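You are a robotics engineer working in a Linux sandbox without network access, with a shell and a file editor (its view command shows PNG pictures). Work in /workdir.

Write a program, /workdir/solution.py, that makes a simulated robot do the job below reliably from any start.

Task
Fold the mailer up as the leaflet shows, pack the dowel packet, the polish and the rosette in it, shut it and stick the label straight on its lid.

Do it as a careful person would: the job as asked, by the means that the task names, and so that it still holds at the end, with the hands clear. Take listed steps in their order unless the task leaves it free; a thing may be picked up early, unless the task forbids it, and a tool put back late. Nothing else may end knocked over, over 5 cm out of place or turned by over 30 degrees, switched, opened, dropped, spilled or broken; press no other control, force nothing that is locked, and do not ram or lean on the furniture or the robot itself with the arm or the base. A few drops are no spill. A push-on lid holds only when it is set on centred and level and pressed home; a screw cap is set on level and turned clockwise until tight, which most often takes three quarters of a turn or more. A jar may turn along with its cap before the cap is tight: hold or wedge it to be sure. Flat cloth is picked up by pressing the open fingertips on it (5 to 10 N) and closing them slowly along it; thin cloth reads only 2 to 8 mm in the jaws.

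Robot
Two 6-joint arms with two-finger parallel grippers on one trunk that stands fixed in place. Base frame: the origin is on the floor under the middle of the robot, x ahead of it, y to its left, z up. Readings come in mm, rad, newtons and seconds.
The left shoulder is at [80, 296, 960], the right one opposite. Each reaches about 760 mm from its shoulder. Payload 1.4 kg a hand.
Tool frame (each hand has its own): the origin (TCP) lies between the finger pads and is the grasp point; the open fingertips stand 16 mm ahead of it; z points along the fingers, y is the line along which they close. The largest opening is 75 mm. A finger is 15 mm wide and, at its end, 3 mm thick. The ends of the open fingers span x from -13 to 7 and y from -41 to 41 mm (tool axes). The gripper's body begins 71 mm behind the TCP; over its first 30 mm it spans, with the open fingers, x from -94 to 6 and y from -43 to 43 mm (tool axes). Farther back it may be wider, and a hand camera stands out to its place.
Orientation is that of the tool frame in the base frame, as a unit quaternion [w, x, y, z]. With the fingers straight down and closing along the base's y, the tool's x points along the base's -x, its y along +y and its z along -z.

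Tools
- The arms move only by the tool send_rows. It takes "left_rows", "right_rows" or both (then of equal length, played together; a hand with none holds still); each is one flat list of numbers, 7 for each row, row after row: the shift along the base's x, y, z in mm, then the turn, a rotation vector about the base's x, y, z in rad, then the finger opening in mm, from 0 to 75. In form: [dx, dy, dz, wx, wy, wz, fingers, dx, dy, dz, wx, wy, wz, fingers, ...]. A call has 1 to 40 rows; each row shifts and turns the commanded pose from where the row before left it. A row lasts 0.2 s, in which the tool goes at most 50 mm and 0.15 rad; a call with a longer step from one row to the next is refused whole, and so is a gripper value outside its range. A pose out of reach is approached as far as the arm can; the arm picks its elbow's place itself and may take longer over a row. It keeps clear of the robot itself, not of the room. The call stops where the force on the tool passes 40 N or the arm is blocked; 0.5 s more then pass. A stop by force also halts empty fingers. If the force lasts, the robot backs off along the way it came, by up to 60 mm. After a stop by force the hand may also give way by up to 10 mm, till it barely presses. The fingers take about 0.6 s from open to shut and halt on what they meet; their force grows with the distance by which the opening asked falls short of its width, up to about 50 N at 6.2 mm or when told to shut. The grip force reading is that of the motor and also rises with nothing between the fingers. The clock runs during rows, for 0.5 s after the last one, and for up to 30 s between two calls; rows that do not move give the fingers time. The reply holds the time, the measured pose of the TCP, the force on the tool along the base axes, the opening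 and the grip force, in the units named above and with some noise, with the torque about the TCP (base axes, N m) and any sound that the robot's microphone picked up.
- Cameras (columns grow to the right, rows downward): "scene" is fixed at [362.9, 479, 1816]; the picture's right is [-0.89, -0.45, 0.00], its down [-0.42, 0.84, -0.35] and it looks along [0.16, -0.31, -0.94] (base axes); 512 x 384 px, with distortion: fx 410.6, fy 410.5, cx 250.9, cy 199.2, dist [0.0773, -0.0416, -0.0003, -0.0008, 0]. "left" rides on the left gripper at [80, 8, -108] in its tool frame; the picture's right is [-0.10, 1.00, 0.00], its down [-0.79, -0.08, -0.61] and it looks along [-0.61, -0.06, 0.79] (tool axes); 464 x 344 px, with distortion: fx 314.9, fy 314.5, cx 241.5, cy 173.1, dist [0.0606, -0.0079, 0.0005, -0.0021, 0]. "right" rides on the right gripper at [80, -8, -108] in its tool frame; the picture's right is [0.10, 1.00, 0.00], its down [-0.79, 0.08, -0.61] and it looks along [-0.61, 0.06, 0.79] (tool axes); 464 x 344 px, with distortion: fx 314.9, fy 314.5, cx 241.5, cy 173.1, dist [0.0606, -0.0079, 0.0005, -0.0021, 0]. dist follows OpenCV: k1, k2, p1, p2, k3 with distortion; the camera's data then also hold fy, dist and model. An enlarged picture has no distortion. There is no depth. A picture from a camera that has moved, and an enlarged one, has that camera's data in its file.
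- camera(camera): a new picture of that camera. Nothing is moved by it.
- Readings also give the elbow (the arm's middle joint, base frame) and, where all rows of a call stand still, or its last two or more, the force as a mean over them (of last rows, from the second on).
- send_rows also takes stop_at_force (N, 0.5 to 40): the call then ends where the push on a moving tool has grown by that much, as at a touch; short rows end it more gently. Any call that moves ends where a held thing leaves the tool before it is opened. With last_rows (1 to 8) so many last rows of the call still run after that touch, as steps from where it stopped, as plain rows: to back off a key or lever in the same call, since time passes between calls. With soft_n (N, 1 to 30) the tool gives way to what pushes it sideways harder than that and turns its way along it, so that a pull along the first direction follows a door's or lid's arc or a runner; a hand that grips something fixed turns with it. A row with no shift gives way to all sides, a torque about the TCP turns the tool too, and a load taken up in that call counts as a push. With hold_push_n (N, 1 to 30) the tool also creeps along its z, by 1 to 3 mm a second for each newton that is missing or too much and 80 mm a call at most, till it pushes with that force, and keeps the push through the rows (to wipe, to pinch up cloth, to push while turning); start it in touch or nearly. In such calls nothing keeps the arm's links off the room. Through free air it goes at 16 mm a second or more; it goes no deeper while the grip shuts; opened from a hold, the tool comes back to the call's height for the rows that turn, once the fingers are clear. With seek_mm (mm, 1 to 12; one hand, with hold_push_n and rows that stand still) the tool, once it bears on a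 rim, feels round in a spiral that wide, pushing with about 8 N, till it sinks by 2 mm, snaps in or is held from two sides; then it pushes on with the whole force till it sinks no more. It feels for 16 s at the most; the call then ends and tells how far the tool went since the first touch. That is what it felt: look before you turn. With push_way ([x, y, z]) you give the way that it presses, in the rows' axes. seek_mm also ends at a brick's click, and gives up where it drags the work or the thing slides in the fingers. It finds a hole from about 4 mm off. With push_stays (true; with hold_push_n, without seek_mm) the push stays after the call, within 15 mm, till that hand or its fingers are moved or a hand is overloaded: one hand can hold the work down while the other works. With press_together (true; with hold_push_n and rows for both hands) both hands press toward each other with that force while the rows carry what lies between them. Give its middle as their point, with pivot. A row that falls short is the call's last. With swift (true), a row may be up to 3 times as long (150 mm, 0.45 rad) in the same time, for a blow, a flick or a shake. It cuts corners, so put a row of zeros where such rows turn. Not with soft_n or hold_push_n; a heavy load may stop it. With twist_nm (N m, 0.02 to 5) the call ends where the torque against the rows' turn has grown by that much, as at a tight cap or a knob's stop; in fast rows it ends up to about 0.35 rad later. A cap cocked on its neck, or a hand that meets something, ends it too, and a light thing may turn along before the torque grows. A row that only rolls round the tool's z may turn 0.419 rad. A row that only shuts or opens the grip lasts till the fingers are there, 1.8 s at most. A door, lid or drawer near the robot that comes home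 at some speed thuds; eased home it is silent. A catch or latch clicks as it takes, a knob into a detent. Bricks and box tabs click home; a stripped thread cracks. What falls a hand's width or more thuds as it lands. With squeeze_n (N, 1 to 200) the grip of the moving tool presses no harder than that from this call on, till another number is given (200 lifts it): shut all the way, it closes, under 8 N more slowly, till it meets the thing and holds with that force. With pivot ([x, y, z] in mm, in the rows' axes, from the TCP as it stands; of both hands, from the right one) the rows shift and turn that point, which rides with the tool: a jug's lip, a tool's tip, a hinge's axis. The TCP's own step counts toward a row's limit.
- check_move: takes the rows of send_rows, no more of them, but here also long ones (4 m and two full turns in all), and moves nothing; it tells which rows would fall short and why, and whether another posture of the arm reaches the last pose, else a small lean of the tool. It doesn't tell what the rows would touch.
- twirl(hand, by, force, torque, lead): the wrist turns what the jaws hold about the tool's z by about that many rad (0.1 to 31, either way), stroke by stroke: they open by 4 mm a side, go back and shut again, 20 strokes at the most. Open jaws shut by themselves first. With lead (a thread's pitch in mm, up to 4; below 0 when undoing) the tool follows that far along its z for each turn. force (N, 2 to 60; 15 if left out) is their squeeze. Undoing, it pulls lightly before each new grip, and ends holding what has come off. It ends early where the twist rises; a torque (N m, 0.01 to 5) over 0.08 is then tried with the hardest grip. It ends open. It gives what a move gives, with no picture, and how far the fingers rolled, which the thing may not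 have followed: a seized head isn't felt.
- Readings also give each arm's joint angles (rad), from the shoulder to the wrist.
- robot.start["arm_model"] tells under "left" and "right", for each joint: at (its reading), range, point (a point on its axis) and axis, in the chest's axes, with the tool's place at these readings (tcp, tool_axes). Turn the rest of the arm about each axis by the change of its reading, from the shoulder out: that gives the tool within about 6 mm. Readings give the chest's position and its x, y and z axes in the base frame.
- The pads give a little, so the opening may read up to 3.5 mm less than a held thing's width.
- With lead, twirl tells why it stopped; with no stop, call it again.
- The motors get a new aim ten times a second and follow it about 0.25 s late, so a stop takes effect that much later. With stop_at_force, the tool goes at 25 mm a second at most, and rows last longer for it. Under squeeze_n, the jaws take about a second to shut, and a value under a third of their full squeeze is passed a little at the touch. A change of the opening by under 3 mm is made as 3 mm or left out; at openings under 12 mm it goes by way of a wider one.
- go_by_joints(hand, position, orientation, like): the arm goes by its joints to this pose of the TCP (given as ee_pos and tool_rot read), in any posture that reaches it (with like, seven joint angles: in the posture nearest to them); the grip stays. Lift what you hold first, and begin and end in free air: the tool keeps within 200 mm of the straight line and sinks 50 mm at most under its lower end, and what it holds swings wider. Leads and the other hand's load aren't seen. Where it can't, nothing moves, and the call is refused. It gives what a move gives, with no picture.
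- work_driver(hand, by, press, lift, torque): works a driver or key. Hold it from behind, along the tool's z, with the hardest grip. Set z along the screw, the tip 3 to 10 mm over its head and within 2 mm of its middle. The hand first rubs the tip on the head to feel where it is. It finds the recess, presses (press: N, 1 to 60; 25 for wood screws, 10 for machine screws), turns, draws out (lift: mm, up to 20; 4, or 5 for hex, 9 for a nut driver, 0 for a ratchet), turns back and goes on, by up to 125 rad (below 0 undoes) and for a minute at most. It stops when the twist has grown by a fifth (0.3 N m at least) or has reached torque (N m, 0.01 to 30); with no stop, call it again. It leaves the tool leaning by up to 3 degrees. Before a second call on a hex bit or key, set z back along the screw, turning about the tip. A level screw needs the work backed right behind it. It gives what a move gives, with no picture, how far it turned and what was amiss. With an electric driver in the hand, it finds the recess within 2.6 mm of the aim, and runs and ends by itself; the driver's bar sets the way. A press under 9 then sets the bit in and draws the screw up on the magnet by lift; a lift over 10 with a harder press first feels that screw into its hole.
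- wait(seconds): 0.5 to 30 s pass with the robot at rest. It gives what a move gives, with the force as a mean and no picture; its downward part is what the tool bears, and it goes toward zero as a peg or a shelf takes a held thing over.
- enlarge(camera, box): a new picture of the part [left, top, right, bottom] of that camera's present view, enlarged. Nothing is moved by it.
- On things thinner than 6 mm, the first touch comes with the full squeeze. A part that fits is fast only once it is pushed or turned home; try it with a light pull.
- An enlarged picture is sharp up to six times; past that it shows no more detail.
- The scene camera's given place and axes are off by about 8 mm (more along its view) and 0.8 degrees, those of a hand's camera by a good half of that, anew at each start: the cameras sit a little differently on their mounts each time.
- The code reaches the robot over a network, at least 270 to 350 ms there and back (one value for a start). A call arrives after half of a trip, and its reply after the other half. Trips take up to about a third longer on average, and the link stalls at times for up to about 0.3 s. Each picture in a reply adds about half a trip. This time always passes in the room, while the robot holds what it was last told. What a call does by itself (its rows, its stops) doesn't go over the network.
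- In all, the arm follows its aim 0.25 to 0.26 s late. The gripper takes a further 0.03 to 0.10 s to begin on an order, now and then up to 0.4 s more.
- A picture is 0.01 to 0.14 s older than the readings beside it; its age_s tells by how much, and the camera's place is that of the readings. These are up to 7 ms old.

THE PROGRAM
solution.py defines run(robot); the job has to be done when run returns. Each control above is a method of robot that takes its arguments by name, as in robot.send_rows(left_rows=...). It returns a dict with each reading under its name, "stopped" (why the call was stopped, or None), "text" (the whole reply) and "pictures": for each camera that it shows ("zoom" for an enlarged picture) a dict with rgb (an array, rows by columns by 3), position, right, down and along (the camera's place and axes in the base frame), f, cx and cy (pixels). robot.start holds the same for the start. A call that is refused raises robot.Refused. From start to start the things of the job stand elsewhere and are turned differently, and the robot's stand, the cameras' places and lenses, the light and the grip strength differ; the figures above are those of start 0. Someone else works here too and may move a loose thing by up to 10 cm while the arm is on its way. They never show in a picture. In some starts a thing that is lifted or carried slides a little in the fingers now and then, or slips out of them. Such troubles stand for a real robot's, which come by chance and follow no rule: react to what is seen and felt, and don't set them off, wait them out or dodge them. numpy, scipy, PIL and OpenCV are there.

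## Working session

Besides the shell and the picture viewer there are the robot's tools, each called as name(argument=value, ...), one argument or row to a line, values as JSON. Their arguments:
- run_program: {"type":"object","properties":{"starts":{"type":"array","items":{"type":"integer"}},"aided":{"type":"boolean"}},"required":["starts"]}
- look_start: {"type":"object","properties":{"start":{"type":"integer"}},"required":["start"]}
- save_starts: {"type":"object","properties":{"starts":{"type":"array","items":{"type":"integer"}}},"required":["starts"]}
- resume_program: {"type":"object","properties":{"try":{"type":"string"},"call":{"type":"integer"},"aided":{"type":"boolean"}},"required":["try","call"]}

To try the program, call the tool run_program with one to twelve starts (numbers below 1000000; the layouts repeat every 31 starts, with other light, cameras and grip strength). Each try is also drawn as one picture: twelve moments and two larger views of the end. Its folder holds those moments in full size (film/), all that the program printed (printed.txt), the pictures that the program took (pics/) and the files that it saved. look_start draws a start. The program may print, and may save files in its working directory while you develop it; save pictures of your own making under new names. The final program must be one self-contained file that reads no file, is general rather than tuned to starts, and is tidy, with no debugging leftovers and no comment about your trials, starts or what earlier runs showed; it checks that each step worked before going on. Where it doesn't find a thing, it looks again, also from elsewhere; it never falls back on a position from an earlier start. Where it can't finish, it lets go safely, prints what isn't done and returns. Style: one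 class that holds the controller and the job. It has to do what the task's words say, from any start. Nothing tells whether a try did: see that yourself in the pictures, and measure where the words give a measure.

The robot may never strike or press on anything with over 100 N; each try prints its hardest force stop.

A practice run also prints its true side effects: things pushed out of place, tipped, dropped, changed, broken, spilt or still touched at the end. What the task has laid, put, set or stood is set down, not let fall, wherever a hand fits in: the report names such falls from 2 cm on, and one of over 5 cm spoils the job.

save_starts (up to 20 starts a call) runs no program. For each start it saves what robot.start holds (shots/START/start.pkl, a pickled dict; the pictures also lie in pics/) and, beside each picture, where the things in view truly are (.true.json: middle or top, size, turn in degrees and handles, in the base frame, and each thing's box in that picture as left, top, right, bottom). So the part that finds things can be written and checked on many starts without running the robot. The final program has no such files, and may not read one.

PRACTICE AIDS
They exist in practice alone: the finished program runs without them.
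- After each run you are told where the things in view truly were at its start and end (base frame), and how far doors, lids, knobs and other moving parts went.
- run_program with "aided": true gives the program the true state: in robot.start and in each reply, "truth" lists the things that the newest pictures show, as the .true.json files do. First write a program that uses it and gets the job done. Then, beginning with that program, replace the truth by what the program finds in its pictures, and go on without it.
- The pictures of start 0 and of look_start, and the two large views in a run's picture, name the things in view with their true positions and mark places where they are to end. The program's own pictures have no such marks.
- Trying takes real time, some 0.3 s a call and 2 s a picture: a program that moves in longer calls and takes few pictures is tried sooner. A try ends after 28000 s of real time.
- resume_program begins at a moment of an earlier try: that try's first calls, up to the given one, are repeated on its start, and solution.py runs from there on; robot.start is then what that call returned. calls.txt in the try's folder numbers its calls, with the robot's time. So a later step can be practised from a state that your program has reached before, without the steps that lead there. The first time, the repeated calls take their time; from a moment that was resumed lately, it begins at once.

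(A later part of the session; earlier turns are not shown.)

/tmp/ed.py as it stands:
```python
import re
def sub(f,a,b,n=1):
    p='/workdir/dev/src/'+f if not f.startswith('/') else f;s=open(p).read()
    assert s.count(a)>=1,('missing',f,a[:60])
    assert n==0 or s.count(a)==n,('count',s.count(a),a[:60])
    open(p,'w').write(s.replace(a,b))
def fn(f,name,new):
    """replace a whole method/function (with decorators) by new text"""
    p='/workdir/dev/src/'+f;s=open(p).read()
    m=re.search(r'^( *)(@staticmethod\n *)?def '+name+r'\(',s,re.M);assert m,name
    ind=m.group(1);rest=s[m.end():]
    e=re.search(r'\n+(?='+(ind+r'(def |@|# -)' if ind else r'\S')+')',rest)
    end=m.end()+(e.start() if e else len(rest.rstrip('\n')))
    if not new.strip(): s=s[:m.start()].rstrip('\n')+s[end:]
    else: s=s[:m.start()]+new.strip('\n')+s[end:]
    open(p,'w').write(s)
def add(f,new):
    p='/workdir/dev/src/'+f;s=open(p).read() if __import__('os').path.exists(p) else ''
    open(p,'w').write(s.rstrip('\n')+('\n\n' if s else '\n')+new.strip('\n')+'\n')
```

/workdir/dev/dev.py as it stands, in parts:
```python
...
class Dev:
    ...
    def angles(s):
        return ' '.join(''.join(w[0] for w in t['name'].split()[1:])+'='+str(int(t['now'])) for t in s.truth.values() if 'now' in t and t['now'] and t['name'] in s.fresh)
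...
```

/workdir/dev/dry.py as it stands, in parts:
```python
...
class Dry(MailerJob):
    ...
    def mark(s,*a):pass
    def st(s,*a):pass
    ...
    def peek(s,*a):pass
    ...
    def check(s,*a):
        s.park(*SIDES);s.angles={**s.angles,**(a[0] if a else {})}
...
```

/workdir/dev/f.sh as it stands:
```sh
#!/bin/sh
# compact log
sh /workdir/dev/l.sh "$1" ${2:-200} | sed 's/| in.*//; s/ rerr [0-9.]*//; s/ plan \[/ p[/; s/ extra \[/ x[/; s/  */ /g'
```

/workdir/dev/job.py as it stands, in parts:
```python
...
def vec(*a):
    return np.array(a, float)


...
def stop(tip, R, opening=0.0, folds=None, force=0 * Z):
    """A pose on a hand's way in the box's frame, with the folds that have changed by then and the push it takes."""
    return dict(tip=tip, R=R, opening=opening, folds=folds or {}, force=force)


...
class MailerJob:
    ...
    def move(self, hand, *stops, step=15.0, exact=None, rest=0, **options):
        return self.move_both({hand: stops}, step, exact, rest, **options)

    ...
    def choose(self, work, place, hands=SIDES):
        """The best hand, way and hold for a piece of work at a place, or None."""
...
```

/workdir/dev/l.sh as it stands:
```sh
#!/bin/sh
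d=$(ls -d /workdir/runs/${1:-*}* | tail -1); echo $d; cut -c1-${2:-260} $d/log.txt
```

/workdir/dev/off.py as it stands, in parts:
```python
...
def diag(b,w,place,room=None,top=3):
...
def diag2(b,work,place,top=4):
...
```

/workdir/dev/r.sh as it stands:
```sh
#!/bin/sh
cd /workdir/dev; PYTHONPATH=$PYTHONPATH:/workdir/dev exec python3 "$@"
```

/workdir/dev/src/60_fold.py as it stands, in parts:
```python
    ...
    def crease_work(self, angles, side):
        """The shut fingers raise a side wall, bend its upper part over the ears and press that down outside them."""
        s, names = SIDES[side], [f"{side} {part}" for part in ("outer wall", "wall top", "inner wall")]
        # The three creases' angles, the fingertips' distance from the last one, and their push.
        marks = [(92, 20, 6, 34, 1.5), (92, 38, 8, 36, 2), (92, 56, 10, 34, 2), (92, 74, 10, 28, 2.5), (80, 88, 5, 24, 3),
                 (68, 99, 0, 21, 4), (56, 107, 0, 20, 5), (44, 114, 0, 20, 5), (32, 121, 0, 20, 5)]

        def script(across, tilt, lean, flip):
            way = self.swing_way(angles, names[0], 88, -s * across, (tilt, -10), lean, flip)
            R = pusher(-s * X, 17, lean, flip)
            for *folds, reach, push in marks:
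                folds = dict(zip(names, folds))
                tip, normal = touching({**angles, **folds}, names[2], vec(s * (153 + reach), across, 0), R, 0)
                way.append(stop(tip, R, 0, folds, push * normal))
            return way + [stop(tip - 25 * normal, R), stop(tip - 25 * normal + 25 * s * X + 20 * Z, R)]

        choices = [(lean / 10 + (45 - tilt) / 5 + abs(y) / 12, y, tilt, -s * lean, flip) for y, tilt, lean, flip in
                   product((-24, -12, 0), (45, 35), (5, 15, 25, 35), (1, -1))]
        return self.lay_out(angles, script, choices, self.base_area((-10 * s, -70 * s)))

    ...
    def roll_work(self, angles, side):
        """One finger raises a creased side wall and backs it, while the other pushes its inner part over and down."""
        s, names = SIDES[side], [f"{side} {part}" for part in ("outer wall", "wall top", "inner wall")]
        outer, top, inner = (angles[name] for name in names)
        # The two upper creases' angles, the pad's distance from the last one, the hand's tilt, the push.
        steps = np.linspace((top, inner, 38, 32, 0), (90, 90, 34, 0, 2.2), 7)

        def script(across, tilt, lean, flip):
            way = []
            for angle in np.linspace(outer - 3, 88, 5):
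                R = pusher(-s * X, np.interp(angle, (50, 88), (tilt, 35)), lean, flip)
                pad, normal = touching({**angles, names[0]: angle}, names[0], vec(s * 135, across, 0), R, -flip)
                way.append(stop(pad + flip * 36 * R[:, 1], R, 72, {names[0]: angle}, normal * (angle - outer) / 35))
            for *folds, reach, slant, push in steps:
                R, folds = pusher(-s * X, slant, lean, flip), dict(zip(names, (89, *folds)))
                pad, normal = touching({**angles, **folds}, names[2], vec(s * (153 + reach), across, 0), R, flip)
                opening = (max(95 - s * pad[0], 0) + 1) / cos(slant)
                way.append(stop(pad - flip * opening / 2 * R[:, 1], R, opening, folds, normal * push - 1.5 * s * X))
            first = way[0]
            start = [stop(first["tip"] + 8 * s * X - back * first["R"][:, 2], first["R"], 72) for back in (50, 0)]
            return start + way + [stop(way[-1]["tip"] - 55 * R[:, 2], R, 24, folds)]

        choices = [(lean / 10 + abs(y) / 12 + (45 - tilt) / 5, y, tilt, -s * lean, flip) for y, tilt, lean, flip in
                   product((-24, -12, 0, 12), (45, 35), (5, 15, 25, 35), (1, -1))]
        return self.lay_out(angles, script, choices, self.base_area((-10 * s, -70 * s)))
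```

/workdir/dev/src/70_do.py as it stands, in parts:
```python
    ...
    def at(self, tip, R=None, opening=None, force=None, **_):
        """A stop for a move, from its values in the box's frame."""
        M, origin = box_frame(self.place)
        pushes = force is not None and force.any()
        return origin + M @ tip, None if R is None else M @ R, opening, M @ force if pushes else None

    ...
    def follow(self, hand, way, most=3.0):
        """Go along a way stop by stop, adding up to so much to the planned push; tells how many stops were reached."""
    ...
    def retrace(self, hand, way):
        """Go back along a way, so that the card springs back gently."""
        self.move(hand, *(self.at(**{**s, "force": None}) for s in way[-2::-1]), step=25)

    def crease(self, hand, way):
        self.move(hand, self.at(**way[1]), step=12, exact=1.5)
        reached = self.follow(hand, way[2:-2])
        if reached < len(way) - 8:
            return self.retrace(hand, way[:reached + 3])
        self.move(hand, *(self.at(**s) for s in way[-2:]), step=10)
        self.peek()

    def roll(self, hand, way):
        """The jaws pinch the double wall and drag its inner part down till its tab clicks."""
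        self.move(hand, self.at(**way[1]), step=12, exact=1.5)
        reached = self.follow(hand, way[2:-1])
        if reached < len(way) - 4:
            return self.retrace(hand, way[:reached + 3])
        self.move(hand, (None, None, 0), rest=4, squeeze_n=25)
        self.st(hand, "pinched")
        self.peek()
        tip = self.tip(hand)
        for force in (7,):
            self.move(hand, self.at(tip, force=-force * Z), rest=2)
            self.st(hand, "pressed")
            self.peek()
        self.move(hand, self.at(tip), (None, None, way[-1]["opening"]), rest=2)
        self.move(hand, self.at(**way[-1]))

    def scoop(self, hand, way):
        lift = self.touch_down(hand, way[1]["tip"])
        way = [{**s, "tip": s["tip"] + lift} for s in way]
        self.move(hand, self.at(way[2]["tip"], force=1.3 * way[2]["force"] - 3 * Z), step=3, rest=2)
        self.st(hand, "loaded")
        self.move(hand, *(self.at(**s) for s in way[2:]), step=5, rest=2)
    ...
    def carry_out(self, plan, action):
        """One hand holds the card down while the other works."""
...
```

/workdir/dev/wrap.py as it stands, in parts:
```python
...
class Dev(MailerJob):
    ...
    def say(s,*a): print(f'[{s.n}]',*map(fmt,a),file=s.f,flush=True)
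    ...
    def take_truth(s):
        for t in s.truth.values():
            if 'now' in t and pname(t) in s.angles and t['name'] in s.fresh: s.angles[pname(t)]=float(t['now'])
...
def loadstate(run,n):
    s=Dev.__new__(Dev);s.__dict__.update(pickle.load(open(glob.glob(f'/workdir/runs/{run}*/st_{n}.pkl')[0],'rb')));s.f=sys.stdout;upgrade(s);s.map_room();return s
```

```bash
cd /workdir/dev; cat > /tmp/e1.py <<'E'
from ed import *
sub('60_fold.py','''(92, 74, 10, 28, 2.5), (80, 88, 5, 24, 3),
                 (68, 99, 0, 21, 4), (56, 107, 0, 20, 5), (44, 114, 0, 20, 5), (32, 121, 0, 20, 5)]''',
'''(92, 70, 10, 28, 2), (80, 83, 10, 24, 2.5),
                 (66, 93, 10, 22, 2.5), (50, 102, 10, 22, 2.5), (34, 110, 10, 22, 2.5), (17, 120, 10, 22, 3), (2, 134, 10, 22, 3)]''')
sub('60_fold.py','''vec(s * 135, across, 0), R, -flip)''','''vec(s * 137, across, 0), R, -flip)''')
sub('60_fold.py','''                way.append(stop(pad - flip * opening / 2 * R[:, 1], R, opening, folds, normal * push - 1.5 * s * X))
            first = way[0]
''','''                way.append(stop(pad - flip * opening / 2 * R[:, 1], R, opening, folds, normal * push - 1.5 * s * X))
            first, way[5]["tip"] = way[0], way[5]["tip"] + 10 * Z
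''')
sub('70_do.py','if reached < len(way) - 8:','if reached < len(way) - 7:')
E
./r.sh /tmp/e1.py; sh build.sh; cat > /tmp/t.py <<'E'
from dry import *
b=Dry(loadstate('063',972),quiet=False);p=b.choose(b.crease_work(b.angles,'right'),b.place);print(p['settings'],p['score'])
b=Dry(loadstate('065',1026),quiet=False);b.angles.update({'right outer wall':26,'right wall top':77})
for side in ['right']:
    w=b.roll_work(b.angles,side);p=b.choose(w,b.place);print(side,len(w['holds']['tip']),p and (p['hand'],p['settings'],round(p['score'],1),p['hold'][0]['tip'].round(),p['hold'][0]['R'][:,2].round(2),p['hold'][0]['opening']))
    if not p: diag(b,w,b.place,top=1);diag2(b,w,b.place,2)
for s in (p['way'] if p else w['ways'][0]): print(s['tip'].round(),round(s['opening']),s['force'].round(1),[round(a) for a in s['folds'].values()])
E
./r.sh /tmp/t.py
cat > ../solution.py <<'E'
import sys; sys.path.insert(0,'/workdir/dev')
from exp import *
def run(robot):
    b=Dev(robot,('063',972));b.watching=1
    b.angles.update({'right front ear':88,'right back ear':90,'left wall top':31,'left inner wall':72,'left outer wall':48,'left wing':0})
    try:
        b.carry_out(b.choose(b.crease_work(b.angles,'right'),b.place),b.crease);b.mark('creased')
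        b.check({'right outer wall':28,'right wall top':77,'right inner wall':1});b.take_truth();b.mark('seen')
        if b.angles['right wall top']<50: return
        b.carry_out(b.choose(b.roll_work(b.angles,'right'),b.place),b.roll);b.mark('rolled')
        b.check({'right outer wall':90,'right wall top':90,'right inner wall':90});b.mark('seen')
    except Exception: b.say(traceback.format_exc())
E
```

```text
(6.5, -12, 35, -35, 1) 1.3409136272112296
right 152 ('right', (4.5, 0, 35, -25, 1), np.float64(-4.3), array([-26., -25.,   6.]), array([ 0.45,  0.06, -0.89]), np.float64(0.0))
[141. -21.  70.] 72 [0. 0. 0.] []
[115.  -0.  33.] 72 [0. 0. 0.] []
[107.  -0.  33.] 72 [ 0.  -0.  -0.1] [23]
[100.  -0.  47.] 72 [-0.2  0.   0.3] [39]
[90. -0. 57.] 72 [-0.7  0.   0.5] [56]
[80. -0. 63.] 72 [-1.2  0.   0.4] [72]
[68. -0. 66.] 72 [-1.8  0.   0.1] [88]
[74. -0. 65.] 53 [-1.5  0.  -0. ] [89, 77, 2]
[73. -0. 46.] 52 [-1.5  0.  -0.4] [89, 79, 16]
[74. -0. 37.] 47 [-1.2  0.  -0.7] [89, 81, 31]
[77.  0. 30.] 40 [-0.8  0.  -0.9] [89, 84, 46]
[80.  0. 25.] 32 [-0.3  0.  -0.8] [89, 86, 60]
[85. -0. 22.] 22 [ 0.2  0.  -0.6] [89, 88, 75]
[91.  0. 21.] 11 [ 0.7  0.  -0. ] [89, 90, 90]
[ 91. -23.  71.] 24 [0. 0. 0.] [89, 90, 90]
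```

resume_program(
  try="063_start20",
  call=972,
  aided=true,
)

```text
start 20: the program ran to its end; ended at 2858 s after 109 calls; force stops 0; side effects: none; picture: runs/067_start20/film.png
truly, at the start (base frame, mm): mailer middle [453.0, 93.0, 741.0], turned -108.0 degrees; dowel packet middle [427.0, -198.0, 750.0], turned 113.0 degrees; mailer inside top [456.0, 92.0, 743.0], turned -108.0 degrees; polish middle [323.0, -365.0, 749.0], turned -75.0 degrees; rosette middle [418.0, -281.0, 749.0], turned 3.0 degrees; label middle [587.0, -159.0, 815.0], turned -59.0 degrees; mailer right front ear middle [346.0, 10.0, 741.0], turned to -0.0 degrees (shut 90.0, open 0.0); mailer front wall middle [378.0, 117.0, 741.0], turned to 0.0 degrees (shut 90.0, open 0.0); mailer right outer wall middle [416.0, -21.0, 741.0], turned to -0.0 degrees (shut 90.0, open 0.0); mailer right wall top middle [407.0, -49.0, 741.0], turned to -0.0 degrees (shut 90.0, open 0.0); mailer right inner wall middle [398.0, -77.0, 741.0], turned to 0.0 degrees (shut 90.0, open 0.0); mailer left front ear middle [413.0, 224.0, 741.0], turned to -0.0 degrees (shut 90.0, open 0.0); mailer right back ear middle [492.0, -37.0, 741.0], turned to 0.0 degrees (shut 90.0, open 0.0); mailer back wall middle [527.0, 70.0, 741.0], turned to -0.0 degrees (shut 90.0, open 0.0); mailer left outer wall middle [489.0, 208.0, 741.0], turned to -0.0 degrees (shut 90.0, open 0.0); label feeder middle [624.0, -137.0, 777.0], turned -59.0 degrees
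truly, at the end (base frame, mm): mailer middle [421.0, 92.0, 741.0], turned -71.0 degrees; dowel packet middle [427.0, -198.0, 750.0], turned 113.0 degrees; mailer inside top [424.0, 93.0, 743.0], turned -71.0 degrees; polish middle [323.0, -365.0, 749.0], turned -75.0 degrees; rosette middle [418.0, -281.0, 749.0], turned 3.0 degrees; label middle [587.0, -159.0, 815.0], turned -59.0 degrees; mailer right inner wall middle [452.0, -1.0, 795.0], turned to 49.2 degrees (shut 90.0, open 0.0); mailer right lid wing middle [506.0, 14.0, 845.0], turned to 0.1 degrees (shut 90.0, open 0.0); mailer right wall top middle [460.0, -26.0, 786.0], turned to 66.9 degrees (shut 90.0, open 0.0); mailer right front ear middle [419.0, -5.0, 769.0], turned to 85.9 degrees (shut 90.0, open 0.0); mailer tuck flap middle [472.0, 109.0, 917.0], turned to 1.0 degrees (shut 90.0, open 0.0); mailer right outer wall middle [455.0, -12.0, 762.0], turned to 51.7 degrees (shut 90.0, open 0.0); mailer front wall middle [369.0, 74.0, 768.0], turned to 82.9 degrees (shut 90.0, open 0.0); mailer lid middle [474.0, 110.0, 844.0], turned to 8.5 degrees (shut 90.0, open 0.0); mailer right back ear middle [480.0, 15.0, 769.0], turned to 86.2 degrees (shut 90.0, open 0.0); mailer back wall middle [472.0, 109.0, 768.0], turned to 82.9 degrees (shut 90.0, open 0.0)
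truly, parts that move: mailer right front ear turns from 90 (shut) to 0 (open) degrees: -0 at the start, -0 to 108 on the way, 85.9 at the end; mailer front wall turns from 90 (shut) to 0 (open) degrees: 0 at the start, 0 to 83.2 on the way, 82.9 at the end; mailer right outer wall turns from 90 (shut) to 0 (open) degrees: -0 at the start, -0 to 92.9 on the way, 51.7 at the end; mailer right wall top turns from 90 (shut) to 0 (open) degrees: -0 at the start, -0 to 125.9 on the way, 66.9 at the end; mailer right inner wall turns from 90 (shut) to 0 (open) degrees: 0 at the start, -1.3 to 95 on the way, 49.2 at the end; mailer left front ear turns from 90 (shut) to 0 (open) degrees: -0 at the start, -0 to 88.4 on the way, 88.4 at the end; mailer right back ear turns from 90 (shut) to 0 (open) degrees: 0 at the start, 0 to 103 on the way, 86.2 at the end; mailer back wall turns from 90 (shut) to 0 (open) degrees: -0 at the start, -0 to 82.9 on the way, 82.9 at the end
```

```bash
cd /workdir/dev; sh f.sh 067 | sed 's/ l[a-z][a-z]=[0-9]*//g' | tail -n +26
```

```text
[1001] [92, 56, 10] p[-0.7 0. -1.9] x[-0.4 -0.3 0.7] r tipM [58.1, -12.2, 75.0] err [1.9, -0.2, -1.1] F [2.1, 0.2, 3.0] g 0.0
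[1002] rfe=108 fw=80 row=92 rwt=49 riw=12 rbe=103 bw=77 
[1003] [92, 70, 10] p[-0.3 0. -2. ] x[-0.5 -0.3 0.8] r tipM [55.4, -12.0, 68.0] err [-2.6, 0.0, 1.9] F [-0.3, -1.2, 2.7] g 0.0
[1004] rfe=108 fw=80 row=92 rwt=61 riw=12 rbe=102 bw=77 
[1005] [80, 83, 10] p[-0.3 0. -2.5] x[-0.4 -0.1 0.5] r tipM [64.8, -11.3, 67.0] err [-8.0, 0.7, 2.6] F [-2.1, 1.2, 1.7] g 0.0
[1006] rfe=94 fw=80 row=83 rwt=73 riw=11 rbe=93 bw=77 
[1007] [66, 93, 10] p[-0.5 0. -2.5] x[ 0.6 -0.3 0.7] r tipM [86.1, -11.4, 61.7] err [-1.8, 0.6, -0.4] F [-0.7, 2.9, 1.7] g 0.0
[1008] rfe=94 fw=80 row=59 rwt=95 riw=10 rbe=91 bw=77 
[1009] [50, 102, 10] p[-0.8 0. -2.4] x[ 1. -0.6 1.2] r tipM [91.1, -11.6, 59.1] err [-10.9, 0.4, 1.7] F [-0.4, -0.5, 7.2] g 0.0
[1010] rfe=94 fw=80 row=54 rwt=96 riw=10 rbe=82 bw=78 
[1011] [34, 110, 10] p[-1.1 0. -2.2] x[ 2.2 -1. 1.7] r tipM [119.5, -11.8, 48.7] err [5.1, 0.2, -1.3] F [0.0, 0.8, 2.4] g 0.0
[1012] rfe=94 fw=80 row=21 rwt=104 riw=8 rbe=77 bw=78 
[1013] [17, 120, 10] p[-1.6 0. -2.5] x[ 1.6 -1. 1.6] r tipM [126.9, -12.8, 37.5] err [3.3, -0.8, -1.0] F [0.6, 1.1, 3.4] g 0.0
[1014] rfe=94 fw=80 row=14 rwt=111 riw=7 rbe=77 bw=78 
[1015] [2, 134, 10] p[-1.7 0. -2.5] x[ 1.1 -0.8 1.4] r tipM [130.9, -14.6, 21.0] err [4.6, -2.6, -4.1] F [1.1, 0.6, 2.8] g 0.0
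[1016] rfe=94 fw=80 row=0 rwt=124 riw=6 rbe=77 bw=78 
[1017] [2, 134, 10] p[-1.7 0. -2.5] x[ 0.7 -0.9 2. ] r tipM [132.1, -15.8, 19.7] err [5.8, -3.8, -5.5] F [2.4, 1.3, 2.0] g 0.0
[1018] rfe=94 fw=80 row=0 rwt=125 riw=6 rbe=77 bw=78 
[1020] peek rfe=94 fw=80 row=18 rwt=72 riw=1 bw=78 
[1022] MARK creased t 2709.4
[1026] match 1 88.9 368.5 ['right outer wall', 'right wall top', 'right inner wall']
[1028] match 2 76.2 500.2 ['right wall top', 'right inner wall']
[1030] match 3 73.8 667.7 ['right wall top', 'right inner wall']
[1030] seen [420.0, 89.2, -72.1] fw=81 bw=80 l=9 rfe=95 rbe=79 lw=10 row=18 rwt=77 riw=-2 | true rfe=94 fw=80 row=18 rwt=72 riw=1 rbe=77 rw=0 l=8 t=1 (([424.0, 93.0,
[1030] MARK seen t 2735.6
[1030] plan right (3.5, 0, 45, -35, 1) -6.1 [-20.5, -24.2, 5.5] [0.3, 0.3, -0.9] [-0.9, 0.0, -0.3] 0.0 15.0
[1033] refine left [-0.8, -2.7, -0.8] 176.2 265
[1035] hold l tipM [-27.0, -26.8, 1.4] err [-6.5, -2.5, -4.2] F [-0.9, 0.1, 17.6] g 0.0
[1037] refine right [0.8, 1.1, -0.0] 81.1 173
[1039] [15] p[ 0. -0. -0.1] x[0. 0. 0.] r tipM [112.0, -0.4, 31.4] err [0.1, -0.4, -0.2] F [0.8, -1.1, 0.7] g 71.6
[1040] rfe=94 fw=80 row=18 rwt=72 riw=1 rbe=77 bw=78 
[1041] [33] p[-0.2 0. 0.4] x[-0.1 0.1 -0. ] r tipM [105.5, -0.1, 45.0] err [-0.8, -0.1, -3.1] F [0.1, 1.0, -2.2] g 71.6
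[1042] rfe=94 fw=80 row=30 rwt=72 riw=1 rbe=77 bw=78 rw=0 
[1043] [52] p[-0.7 0. 0.6] x[ 0.6 -0.6 0.9] r tipM [96.2, -0.7, 57.0] err [-0.1, -0.7, -2.8] F [0.6, -0.5, -2.4] g 71.6
[1044] rfe=94 fw=80 row=47 rwt=72 riw=1 rbe=77 bw=78 rw=0 
[1045] [70] p[-1.4 0. 0.5] x[ 1. -1. 1.6] r tipM [83.7, -0.6, 63.3] err [0.4, -0.6, -1.4] F [0.8, 0.7, -2.8] g 71.9
[1046] rfe=94 fw=80 row=66 rwt=72 riw=1 rbe=82 bw=78 rw=0 
[1047] [88] p[-2. 0. 0.1] x[ 1.1 -1.1 1.8] r tipM [68.3, -0.5, 64.8] err [-0.6, -0.5, -1.0] F [0.6, 1.3, -1.2] g 71.6
[1048] rfe=94 fw=80 row=86 rwt=72 riw=1 rbe=88 bw=78 rw=0 
[1049] [89, 72, 2] p[-1.5 0. -0. ] x[ 1.3 -1.3 2.1] r tipM [74.8, -2.1, 66.9] err [0.3, -2.1, -2.7] F [1.0, 0.3, -2.4] g 50.8
[1050] rfe=94 fw=80 row=88 rwt=68 riw=1 rbe=93 bw=79 rw=0 
[1051] [89, 75, 16] p[-1.5 0. -0.4] x[ 1.3 -1.3 2.4] r tipM [72.0, 1.6, 57.3] err [-1.1, 1.6, 7.7] F [2.0, -2.3, 2.3] g 50.8
[1052] rfe=94 fw=80 row=90 rwt=73 riw=2 rbe=96 bw=79 rw=0 
[1053] [89, 78, 31] p[-1.3 0. -0.7] x[ 0.6 -0. 0.3] r tipM [72.2, 3.9, 47.0] err [-1.4, 3.9, 6.8] F [1.7, -2.9, 3.6] g 48.0
[1054] rfe=95 fw=81 row=90 rwt=79 riw=14 rbe=98 bw=80 rw=0 
[1055] [89, 81, 46] p[-0.9 0. -0.9] x[ 0.2 0.4 -1. ] r tipM [73.9, 5.7, 40.5] err [-2.0, 5.7, 8.4] F [1.6, -2.2, 5.0] g 41.9
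[1056] rfe=97 fw=82 row=91 rwt=81 riw=28 rbe=99 bw=81 rw=0 
[1057] [89, 84, 60] p[-0.3 0. -0.9] x[-0. 0.9 -2.6] r tipM [78.3, 7.2, 32.6] err [-1.6, 7.2, 6.7] F [0.8, -1.5, 4.0] g 32.2
[1058] rfe=97 fw=82 row=91 rwt=82 riw=52 rbe=97 bw=81 rw=0 
[1059] [89, 87, 75] p[ 0.2 0. -0.6] x[-0.1 0.6 -2.9] r tipM [83.4, 6.8, 26.2] err [-1.5, 6.7, 4.2] F [0.5, -1.5, 3.5] g 22.3
[1060] rfe=92 fw=82 row=89 rwt=85 riw=72 rbe=92 bw=82 rw=0 
[1061] [89, 90, 90] p[ 0.7 0. -0. ] x[ 0. -0.1 -2.9] r tipM [85.8, 5.2, 23.6] err [-4.8, 5.2, 2.8] F [3.1, -1.1, 2.8] g 16.7
[1062] rfe=89 fw=82 row=88 rwt=84 riw=81 rbe=89 bw=82 
[1063] [89, 90, 90] p[ 0.7 0. -0. ] x[ 0.5 -0.7 -2.6] r tipM [87.0, 5.8, 23.5] err [-3.5, 5.8, 2.7] F [1.6, -0.7, 8.9] g 15.8
[1064] rfe=89 fw=82 row=88 rwt=81 riw=86 rbe=89 bw=82 
[1065] pinched r tipM [86.0, 6.2, 25.1] err [-4.6, 6.2, 4.3] F [1.0, 0.6, 3.9] g 15.2
[1066] peek rfe=89 fw=82 row=89 rwt=78 riw=90 rbe=89 bw=82 
[1067] pressed r tipM [85.7, 5.2, 22.8] err [-0.3, -1.1, -2.2] F [2.6, -2.2, 7.0] g 14.6
[1068] peek rfe=89 fw=82 row=90 rwt=74 riw=95 rbe=89 bw=82 rw=0 
[1073] MARK rolled t 2830.7
[1077] match 1 88.4 328.3 ['right wall top', 'right inner wall']
[1079] match 2 75.6 222.6 ['right wall top', 'right inner wall']
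[1081] match 3 74.1 189.8 ['right wall top', 'right inner wall']
[1081] seen [419.9, 89.3, -72.2] fw=83 bw=83 l=10 t=1 rfe=92 rbe=90 lw=11 row=53 rwt=96 riw=17 | true rfe=85 fw=82 row=51 rwt=66 riw=49 rbe=86 bw=82 rw=0 l=8 t=1 (([
[1081] MARK seen t 2857.2
```

```bash
cd /workdir/dev; cat > /tmp/e1.py <<'E'
from ed import *
sub('60_fold.py','''        steps = np.linspace((top, inner, 38, 32, 0), (90, 90, 34, 0, 2.2), 7)
''','''        steps = [*np.linspace((top, inner, 38, 32, 0), (80, 70, 43, 10, 2.2), 6),
                 (76, 86, 38, 5, 2.4), (68, 104, 32, 0, 2.4), (64, 116, 27, 0, 2.4)]
''')
fn('70_do.py','roll','''
    def roll(self, hand, way):
        """The jaws rise as they close on the double wall, so that its tab clears the base, and then drag it home."""
        self.move(hand, self.at(**way[1]), step=12, exact=1.5)
        reached = self.follow(hand, way[2:-4])
        if reached < len(way) - 7:
            return self.retrace(hand, way[:reached + 3])
        self.move(hand, *(self.at(**s) for s in way[-4:-1]), step=2.5, rest=1, squeeze_n=20)
        self.st(hand, "closed")
        self.peek()
        self.move(hand, (None, None, 0), rest=4, squeeze_n=20)
        self.st(hand, "pinched")
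        self.peek()
        tip = self.tip(hand)
        for squeeze, force in ((8, 5), (4, 6)):
            self.move(hand, self.at(tip - 3 * Z, force=-force * Z), rest=4, step=3, squeeze_n=squeeze)
            self.st(hand, "pressed")
            self.peek()
        self.move(hand, self.at(self.tip(hand)), (None, None, way[-1]["opening"]), step=2, rest=2)
        self.peek()
        self.move(hand, self.at(**way[-1]))
''')
E
./r.sh /tmp/e1.py; sh build.sh; cat > /tmp/t.py <<'E'
from dry import *
b=Dry(loadstate('067',1030),quiet=False)
for side in ['right']:
    w=b.roll_work(b.angles,side);p=b.choose(w,b.place);print(side,len(w['holds']['tip']),p and (p['hand'],p['settings'],round(p['score'],1),p['hold'][0]['tip'].round(),p['hold'][0]['R'][:,2].round(2),p['hold'][0]['opening']))
    if not p: diag(b,w,b.place,top=1);diag2(b,w,b.place,2)
for s in (p['way'] if p else w['ways'][0]): print(s['tip'].round(),round(s['opening']),s['force'].round(1),[round(a) for a in s['folds'].values()])
E
./r.sh /tmp/t.py
cat > ../solution.py <<'E'
import sys; sys.path.insert(0,'/workdir/dev')
from exp import *
def run(robot):
    b=Dev(robot,('067',1030));b.watching=1
    try:
        b.carry_out(b.choose(b.roll_work(b.angles,'right'),b.place),b.roll);b.mark('rolled')
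        b.check({'right outer wall':90,'right wall top':90,'right inner wall':90});b.mark('seen')
    except Exception: b.say(traceback.format_exc())
E
```

```text
right 143 ('right', (4.5, -24, 45, -25, 1), np.float64(-3.9), array([-20., -24.,   6.]), array([ 0.32,  0.3 , -0.9 ]), np.float64(0.0))
[152. -45.  64.] 72 [0. 0. 0.] []
[120. -24.  32.] 72 [0. 0. 0.] []
[112. -24.  32.] 72 [ 0.  -0.  -0.1] [15]
[106. -24.  48.] 72 [-0.2  0.   0.4] [33]
[ 96. -24.  60.] 72 [-0.7  0.   0.6] [52]
[ 83. -24.  65.] 72 [-1.4  0.   0.5] [70]
[ 68. -24.  66.] 72 [-2.   0.   0.1] [88]
[ 74. -24.  69.] 51 [-1.5  0.  -0. ] [89, 72, 2]
[ 72. -24.  50.] 53 [-1.5  0.  -0.4] [89, 74, 15]
[ 72. -24.  41.] 52 [-1.3  0.  -0.9] [89, 75, 29]
[ 73. -24.  32.] 49 [-0.9  0.  -1.2] [89, 77, 43]
[ 75. -24.  24.] 42 [-0.3  0.  -1.3] [89, 78, 56]
[ 80. -24.  18.] 33 [ 0.4  0.  -1.1] [89, 80, 70]
[ 84. -24.  20.] 23 [ 0.8  0.  -0.8] [89, 76, 86]
[ 88. -24.  26.] 15 [ 0.9  0.  -0.4] [89, 68, 104]
[ 91. -24.  31.] 10 [ 0.9  0.  -0. ] [89, 64, 116]
[ 91. -47.  81.] 24 [0. 0. 0.] [89, 64, 116]
```

resume_program(
  try="067_start20",
  call=1030,
  aided=true,
)

```text
start 20: the program ran to its end; ended at 2864 s after 52 calls; force stops 0; side effects: none; picture: runs/068_start20/film.png
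truly, at the start (base frame, mm): mailer middle [453.0, 93.0, 741.0], turned -108.0 degrees; dowel packet middle [427.0, -198.0, 750.0], turned 113.0 degrees; mailer inside top [456.0, 92.0, 743.0], turned -108.0 degrees; polish middle [323.0, -365.0, 749.0], turned -75.0 degrees; rosette middle [418.0, -281.0, 749.0], turned 3.0 degrees; label middle [587.0, -159.0, 815.0], turned -59.0 degrees; mailer right front ear middle [346.0, 10.0, 741.0], turned to -0.0 degrees (shut 90.0, open 0.0); mailer front wall middle [378.0, 117.0, 741.0], turned to 0.0 degrees (shut 90.0, open 0.0); mailer right outer wall middle [416.0, -21.0, 741.0], turned to -0.0 degrees (shut 90.0, open 0.0); mailer right wall top middle [407.0, -49.0, 741.0], turned to -0.0 degrees (shut 90.0, open 0.0); mailer right inner wall middle [398.0, -77.0, 741.0], turned to 0.0 degrees (shut 90.0, open 0.0); mailer left front ear middle [413.0, 224.0, 741.0], turned to -0.0 degrees (shut 90.0, open 0.0); mailer right back ear middle [492.0, -37.0, 741.0], turned to 0.0 degrees (shut 90.0, open 0.0); mailer back wall middle [527.0, 70.0, 741.0], turned to -0.0 degrees (shut 90.0, open 0.0); mailer left outer wall middle [489.0, 208.0, 741.0], turned to -0.0 degrees (shut 90.0, open 0.0); label feeder middle [624.0, -137.0, 777.0], turned -59.0 degrees
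truly, at the end (base frame, mm): mailer middle [420.0, 91.0, 741.0], turned -72.0 degrees; dowel packet middle [427.0, -198.0, 750.0], turned 113.0 degrees; mailer inside top [424.0, 92.0, 743.0], turned -72.0 degrees; rosette middle [418.0, -281.0, 749.0], turned 3.0 degrees; label middle [587.0, -159.0, 815.0], turned -59.0 degrees; mailer right wall top middle [448.0, 5.0, 795.0], turned to 82.4 degrees (shut 90.0, open 0.0); mailer right front ear middle [420.0, -4.0, 767.0], turned to 89.4 degrees (shut 90.0, open 0.0); mailer right outer wall middle [449.0, 2.0, 768.0], turned to 89.5 degrees (shut 90.0, open 0.0); mailer right inner wall middle [447.0, 9.0, 770.0], turned to 96.8 degrees (shut 90.0, open 0.0); mailer right lid wing middle [499.0, 10.0, 845.0], turned to 0.1 degrees (shut 90.0, open 0.0); mailer right back ear middle [477.0, 14.0, 767.0], turned to 89.4 degrees (shut 90.0, open 0.0); mailer front wall middle [371.0, 75.0, 768.0], turned to 88.4 degrees (shut 90.0, open 0.0); mailer lid middle [467.0, 106.0, 844.0], turned to 6.4 degrees (shut 90.0, open 0.0); mailer tuck flap middle [462.0, 104.0, 917.0], turned to 0.5 degrees (shut 90.0, open 0.0); label feeder middle [624.0, -137.0, 777.0], turned -59.0 degrees; mailer back wall middle [470.0, 107.0, 768.0], turned to 88.0 degrees (shut 90.0, open 0.0)
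truly, parts that move: mailer right front ear turns from 90 (shut) to 0 (open) degrees: -0 at the start, -0 to 108 on the way, 89.4 at the end; mailer front wall turns from 90 (shut) to 0 (open) degrees: 0 at the start, 0 to 88.4 on the way, 88.4 at the end; mailer right outer wall turns from 90 (shut) to 0 (open) degrees: -0 at the start, -0 to 92.9 on the way, 89.5 at the end; mailer right wall top turns from 90 (shut) to 0 (open) degrees: -0 at the start, -0 to 125.9 on the way, 82.4 at the end; mailer right inner wall turns from 90 (shut) to 0 (open) degrees: 0 at the start, -1.3 to 108.4 on the way, 96.8 at the end; mailer left front ear turns from 90 (shut) to 0 (open) degrees: -0 at the start, -0 to 88.4 on the way, 88.4 at the end; mailer right back ear turns from 90 (shut) to 0 (open) degrees: 0 at the start, 0 to 103 on the way, 89.4 at the end; mailer back wall turns from 90 (shut) to 0 (open) degrees: -0 at the start, -0 to 88 on the way, 88 at the end
```

```bash
cd /workdir/dev; sh f.sh 068 | sed 's/ l[a-z][a-z]=[0-9]*//g' | tail -n +14
```

```text
[1047] [88] p[-2. 0. 0.1] x[ 1.1 -1. 1.7] r tipM [68.0, -25.3, 64.7] err [-0.4, -1.3, -1.2] F [1.5, -0.0, -1.7] g 71.9
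[1048] rfe=94 fw=80 row=85 rwt=72 riw=1 rbe=88 bw=78 
[1049] [89, 72, 2] p[-1.5 0. -0. ] x[ 1.2 -0.9 2. ] r tipM [75.2, -25.9, 65.3] err [0.8, -1.9, -3.3] F [1.0, -1.2, -2.5] g 50.8
[1050] rfe=94 fw=80 row=87 rwt=68 riw=1 rbe=93 bw=79 
[1051] [89, 74, 15] p[-1.5 0. -0.4] x[ 1.3 -1. 2.5] r tipM [70.6, -22.1, 57.1] err [-1.8, 1.9, 7.5] F [1.8, -2.4, 1.8] g 53.9
[1052] rfe=94 fw=80 row=89 rwt=73 riw=2 rbe=95 bw=79 
[1053] [89, 75, 29] p[-1.3 0. -0.9] x[ 0.8 -0.3 0.7] r tipM [70.3, -21.5, 45.5] err [-1.6, 2.5, 4.8] F [1.3, -2.3, 2.2] g 53.9
[1054] rfe=94 fw=80 row=89 rwt=80 riw=13 rbe=95 bw=80 
[1055] [89, 77, 43] p[-0.9 0. -1.2] x[ 0.6 -0.1 -0.3] r tipM [71.6, -21.2, 36.3] err [-1.3, 2.8, 4.4] F [1.3, -2.3, 4.6] g 49.0
[1056] rfe=96 fw=81 row=90 rwt=81 riw=27 rbe=96 bw=81 
[1057] [89, 78, 56] p[-0.3 0. -1.3] x[ 0.5 0.1 -1.2] r tipM [74.3, -20.3, 27.3] err [-1.2, 3.7, 3.3] F [1.2, -1.3, 3.1] g 41.9
[1058] rfe=96 fw=81 row=90 rwt=81 riw=46 rbe=96 bw=81 
[1059] [89, 80, 70] p[ 0.4 0. -1.1] x[ 0.5 -0. -1.6] r tipM [79.0, -21.5, 17.8] err [-0.5, 2.5, 0.3] F [-0.1, -0.7, 1.6] g 33.2
[1060] rfe=92 fw=82 row=89 rwt=84 riw=64 rbe=92 bw=82 
[1061] [89, 80, 70] p[ 0.4 0. -1.1] x[ 0.6 -0.4 -1.3] r tipM [83.8, -24.0, 12.9] err [4.2, -0.0, -4.6] F [-1.2, 0.5, 1.8] g 33.2
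[1062] rfe=89 fw=82 row=88 rwt=87 riw=64 rbe=89 bw=82 
[1063] closed r tipM [88.3, -24.5, 19.4] err [-2.6, -0.5, -11.5] F [-2.3, 3.3, -4.5] g 14.3
[1064] peek rfe=89 fw=83 row=89 rwt=71 riw=103 rbe=89 bw=83 
[1065] pinched r tipM [90.8, -25.9, 19.8] err [-0.2, -1.8, -11.1] F [-1.3, 0.8, -8.6] g 8.7
[1066] peek rfe=89 fw=83 row=89 rwt=71 riw=108 rbe=89 bw=83 
[1067] pressed r tipM [88.5, -27.0, 15.8] err [-2.2, -1.1, -0.9] F [-0.3, -1.3, 12.3] g 8.7
[1068] peek rfe=89 fw=83 row=89 rwt=72 riw=107 rbe=89 bw=83 
[1069] pressed r tipM [90.5, -27.2, 14.4] err [-0.3, -1.3, -2.4] F [-0.3, 0.4, 11.1] g 8.7
[1070] peek rfe=89 fw=83 row=89 rwt=73 riw=107 rbe=89 bw=83 
[1071] TEXT heard: click
[1072] peek rfe=89 fw=88 row=89 rwt=82 riw=96 rbe=89 bw=86 
[1076] MARK rolled t 2836.0
[1078] match 1 83.3 280.5 ['right inner wall', 'right wall top']
[1080] match 2 68.4 231.5 ['right inner wall', 'right wall top']
[1082] match 3 68.9 189.1 ['right inner wall', 'right wall top']
[1082] seen [419.6, 90.4, -72.7] fw=88 bw=90 l=5 t=1 rfe=94 rbe=84 lw=10 row=88 rwt=87 riw=93 | true rfe=89 fw=88 row=89 rwt=82 riw=96 rbe=89 rw=0 l=6 t=0 (([424.0, 
[1082] MARK seen t 2863.5
```

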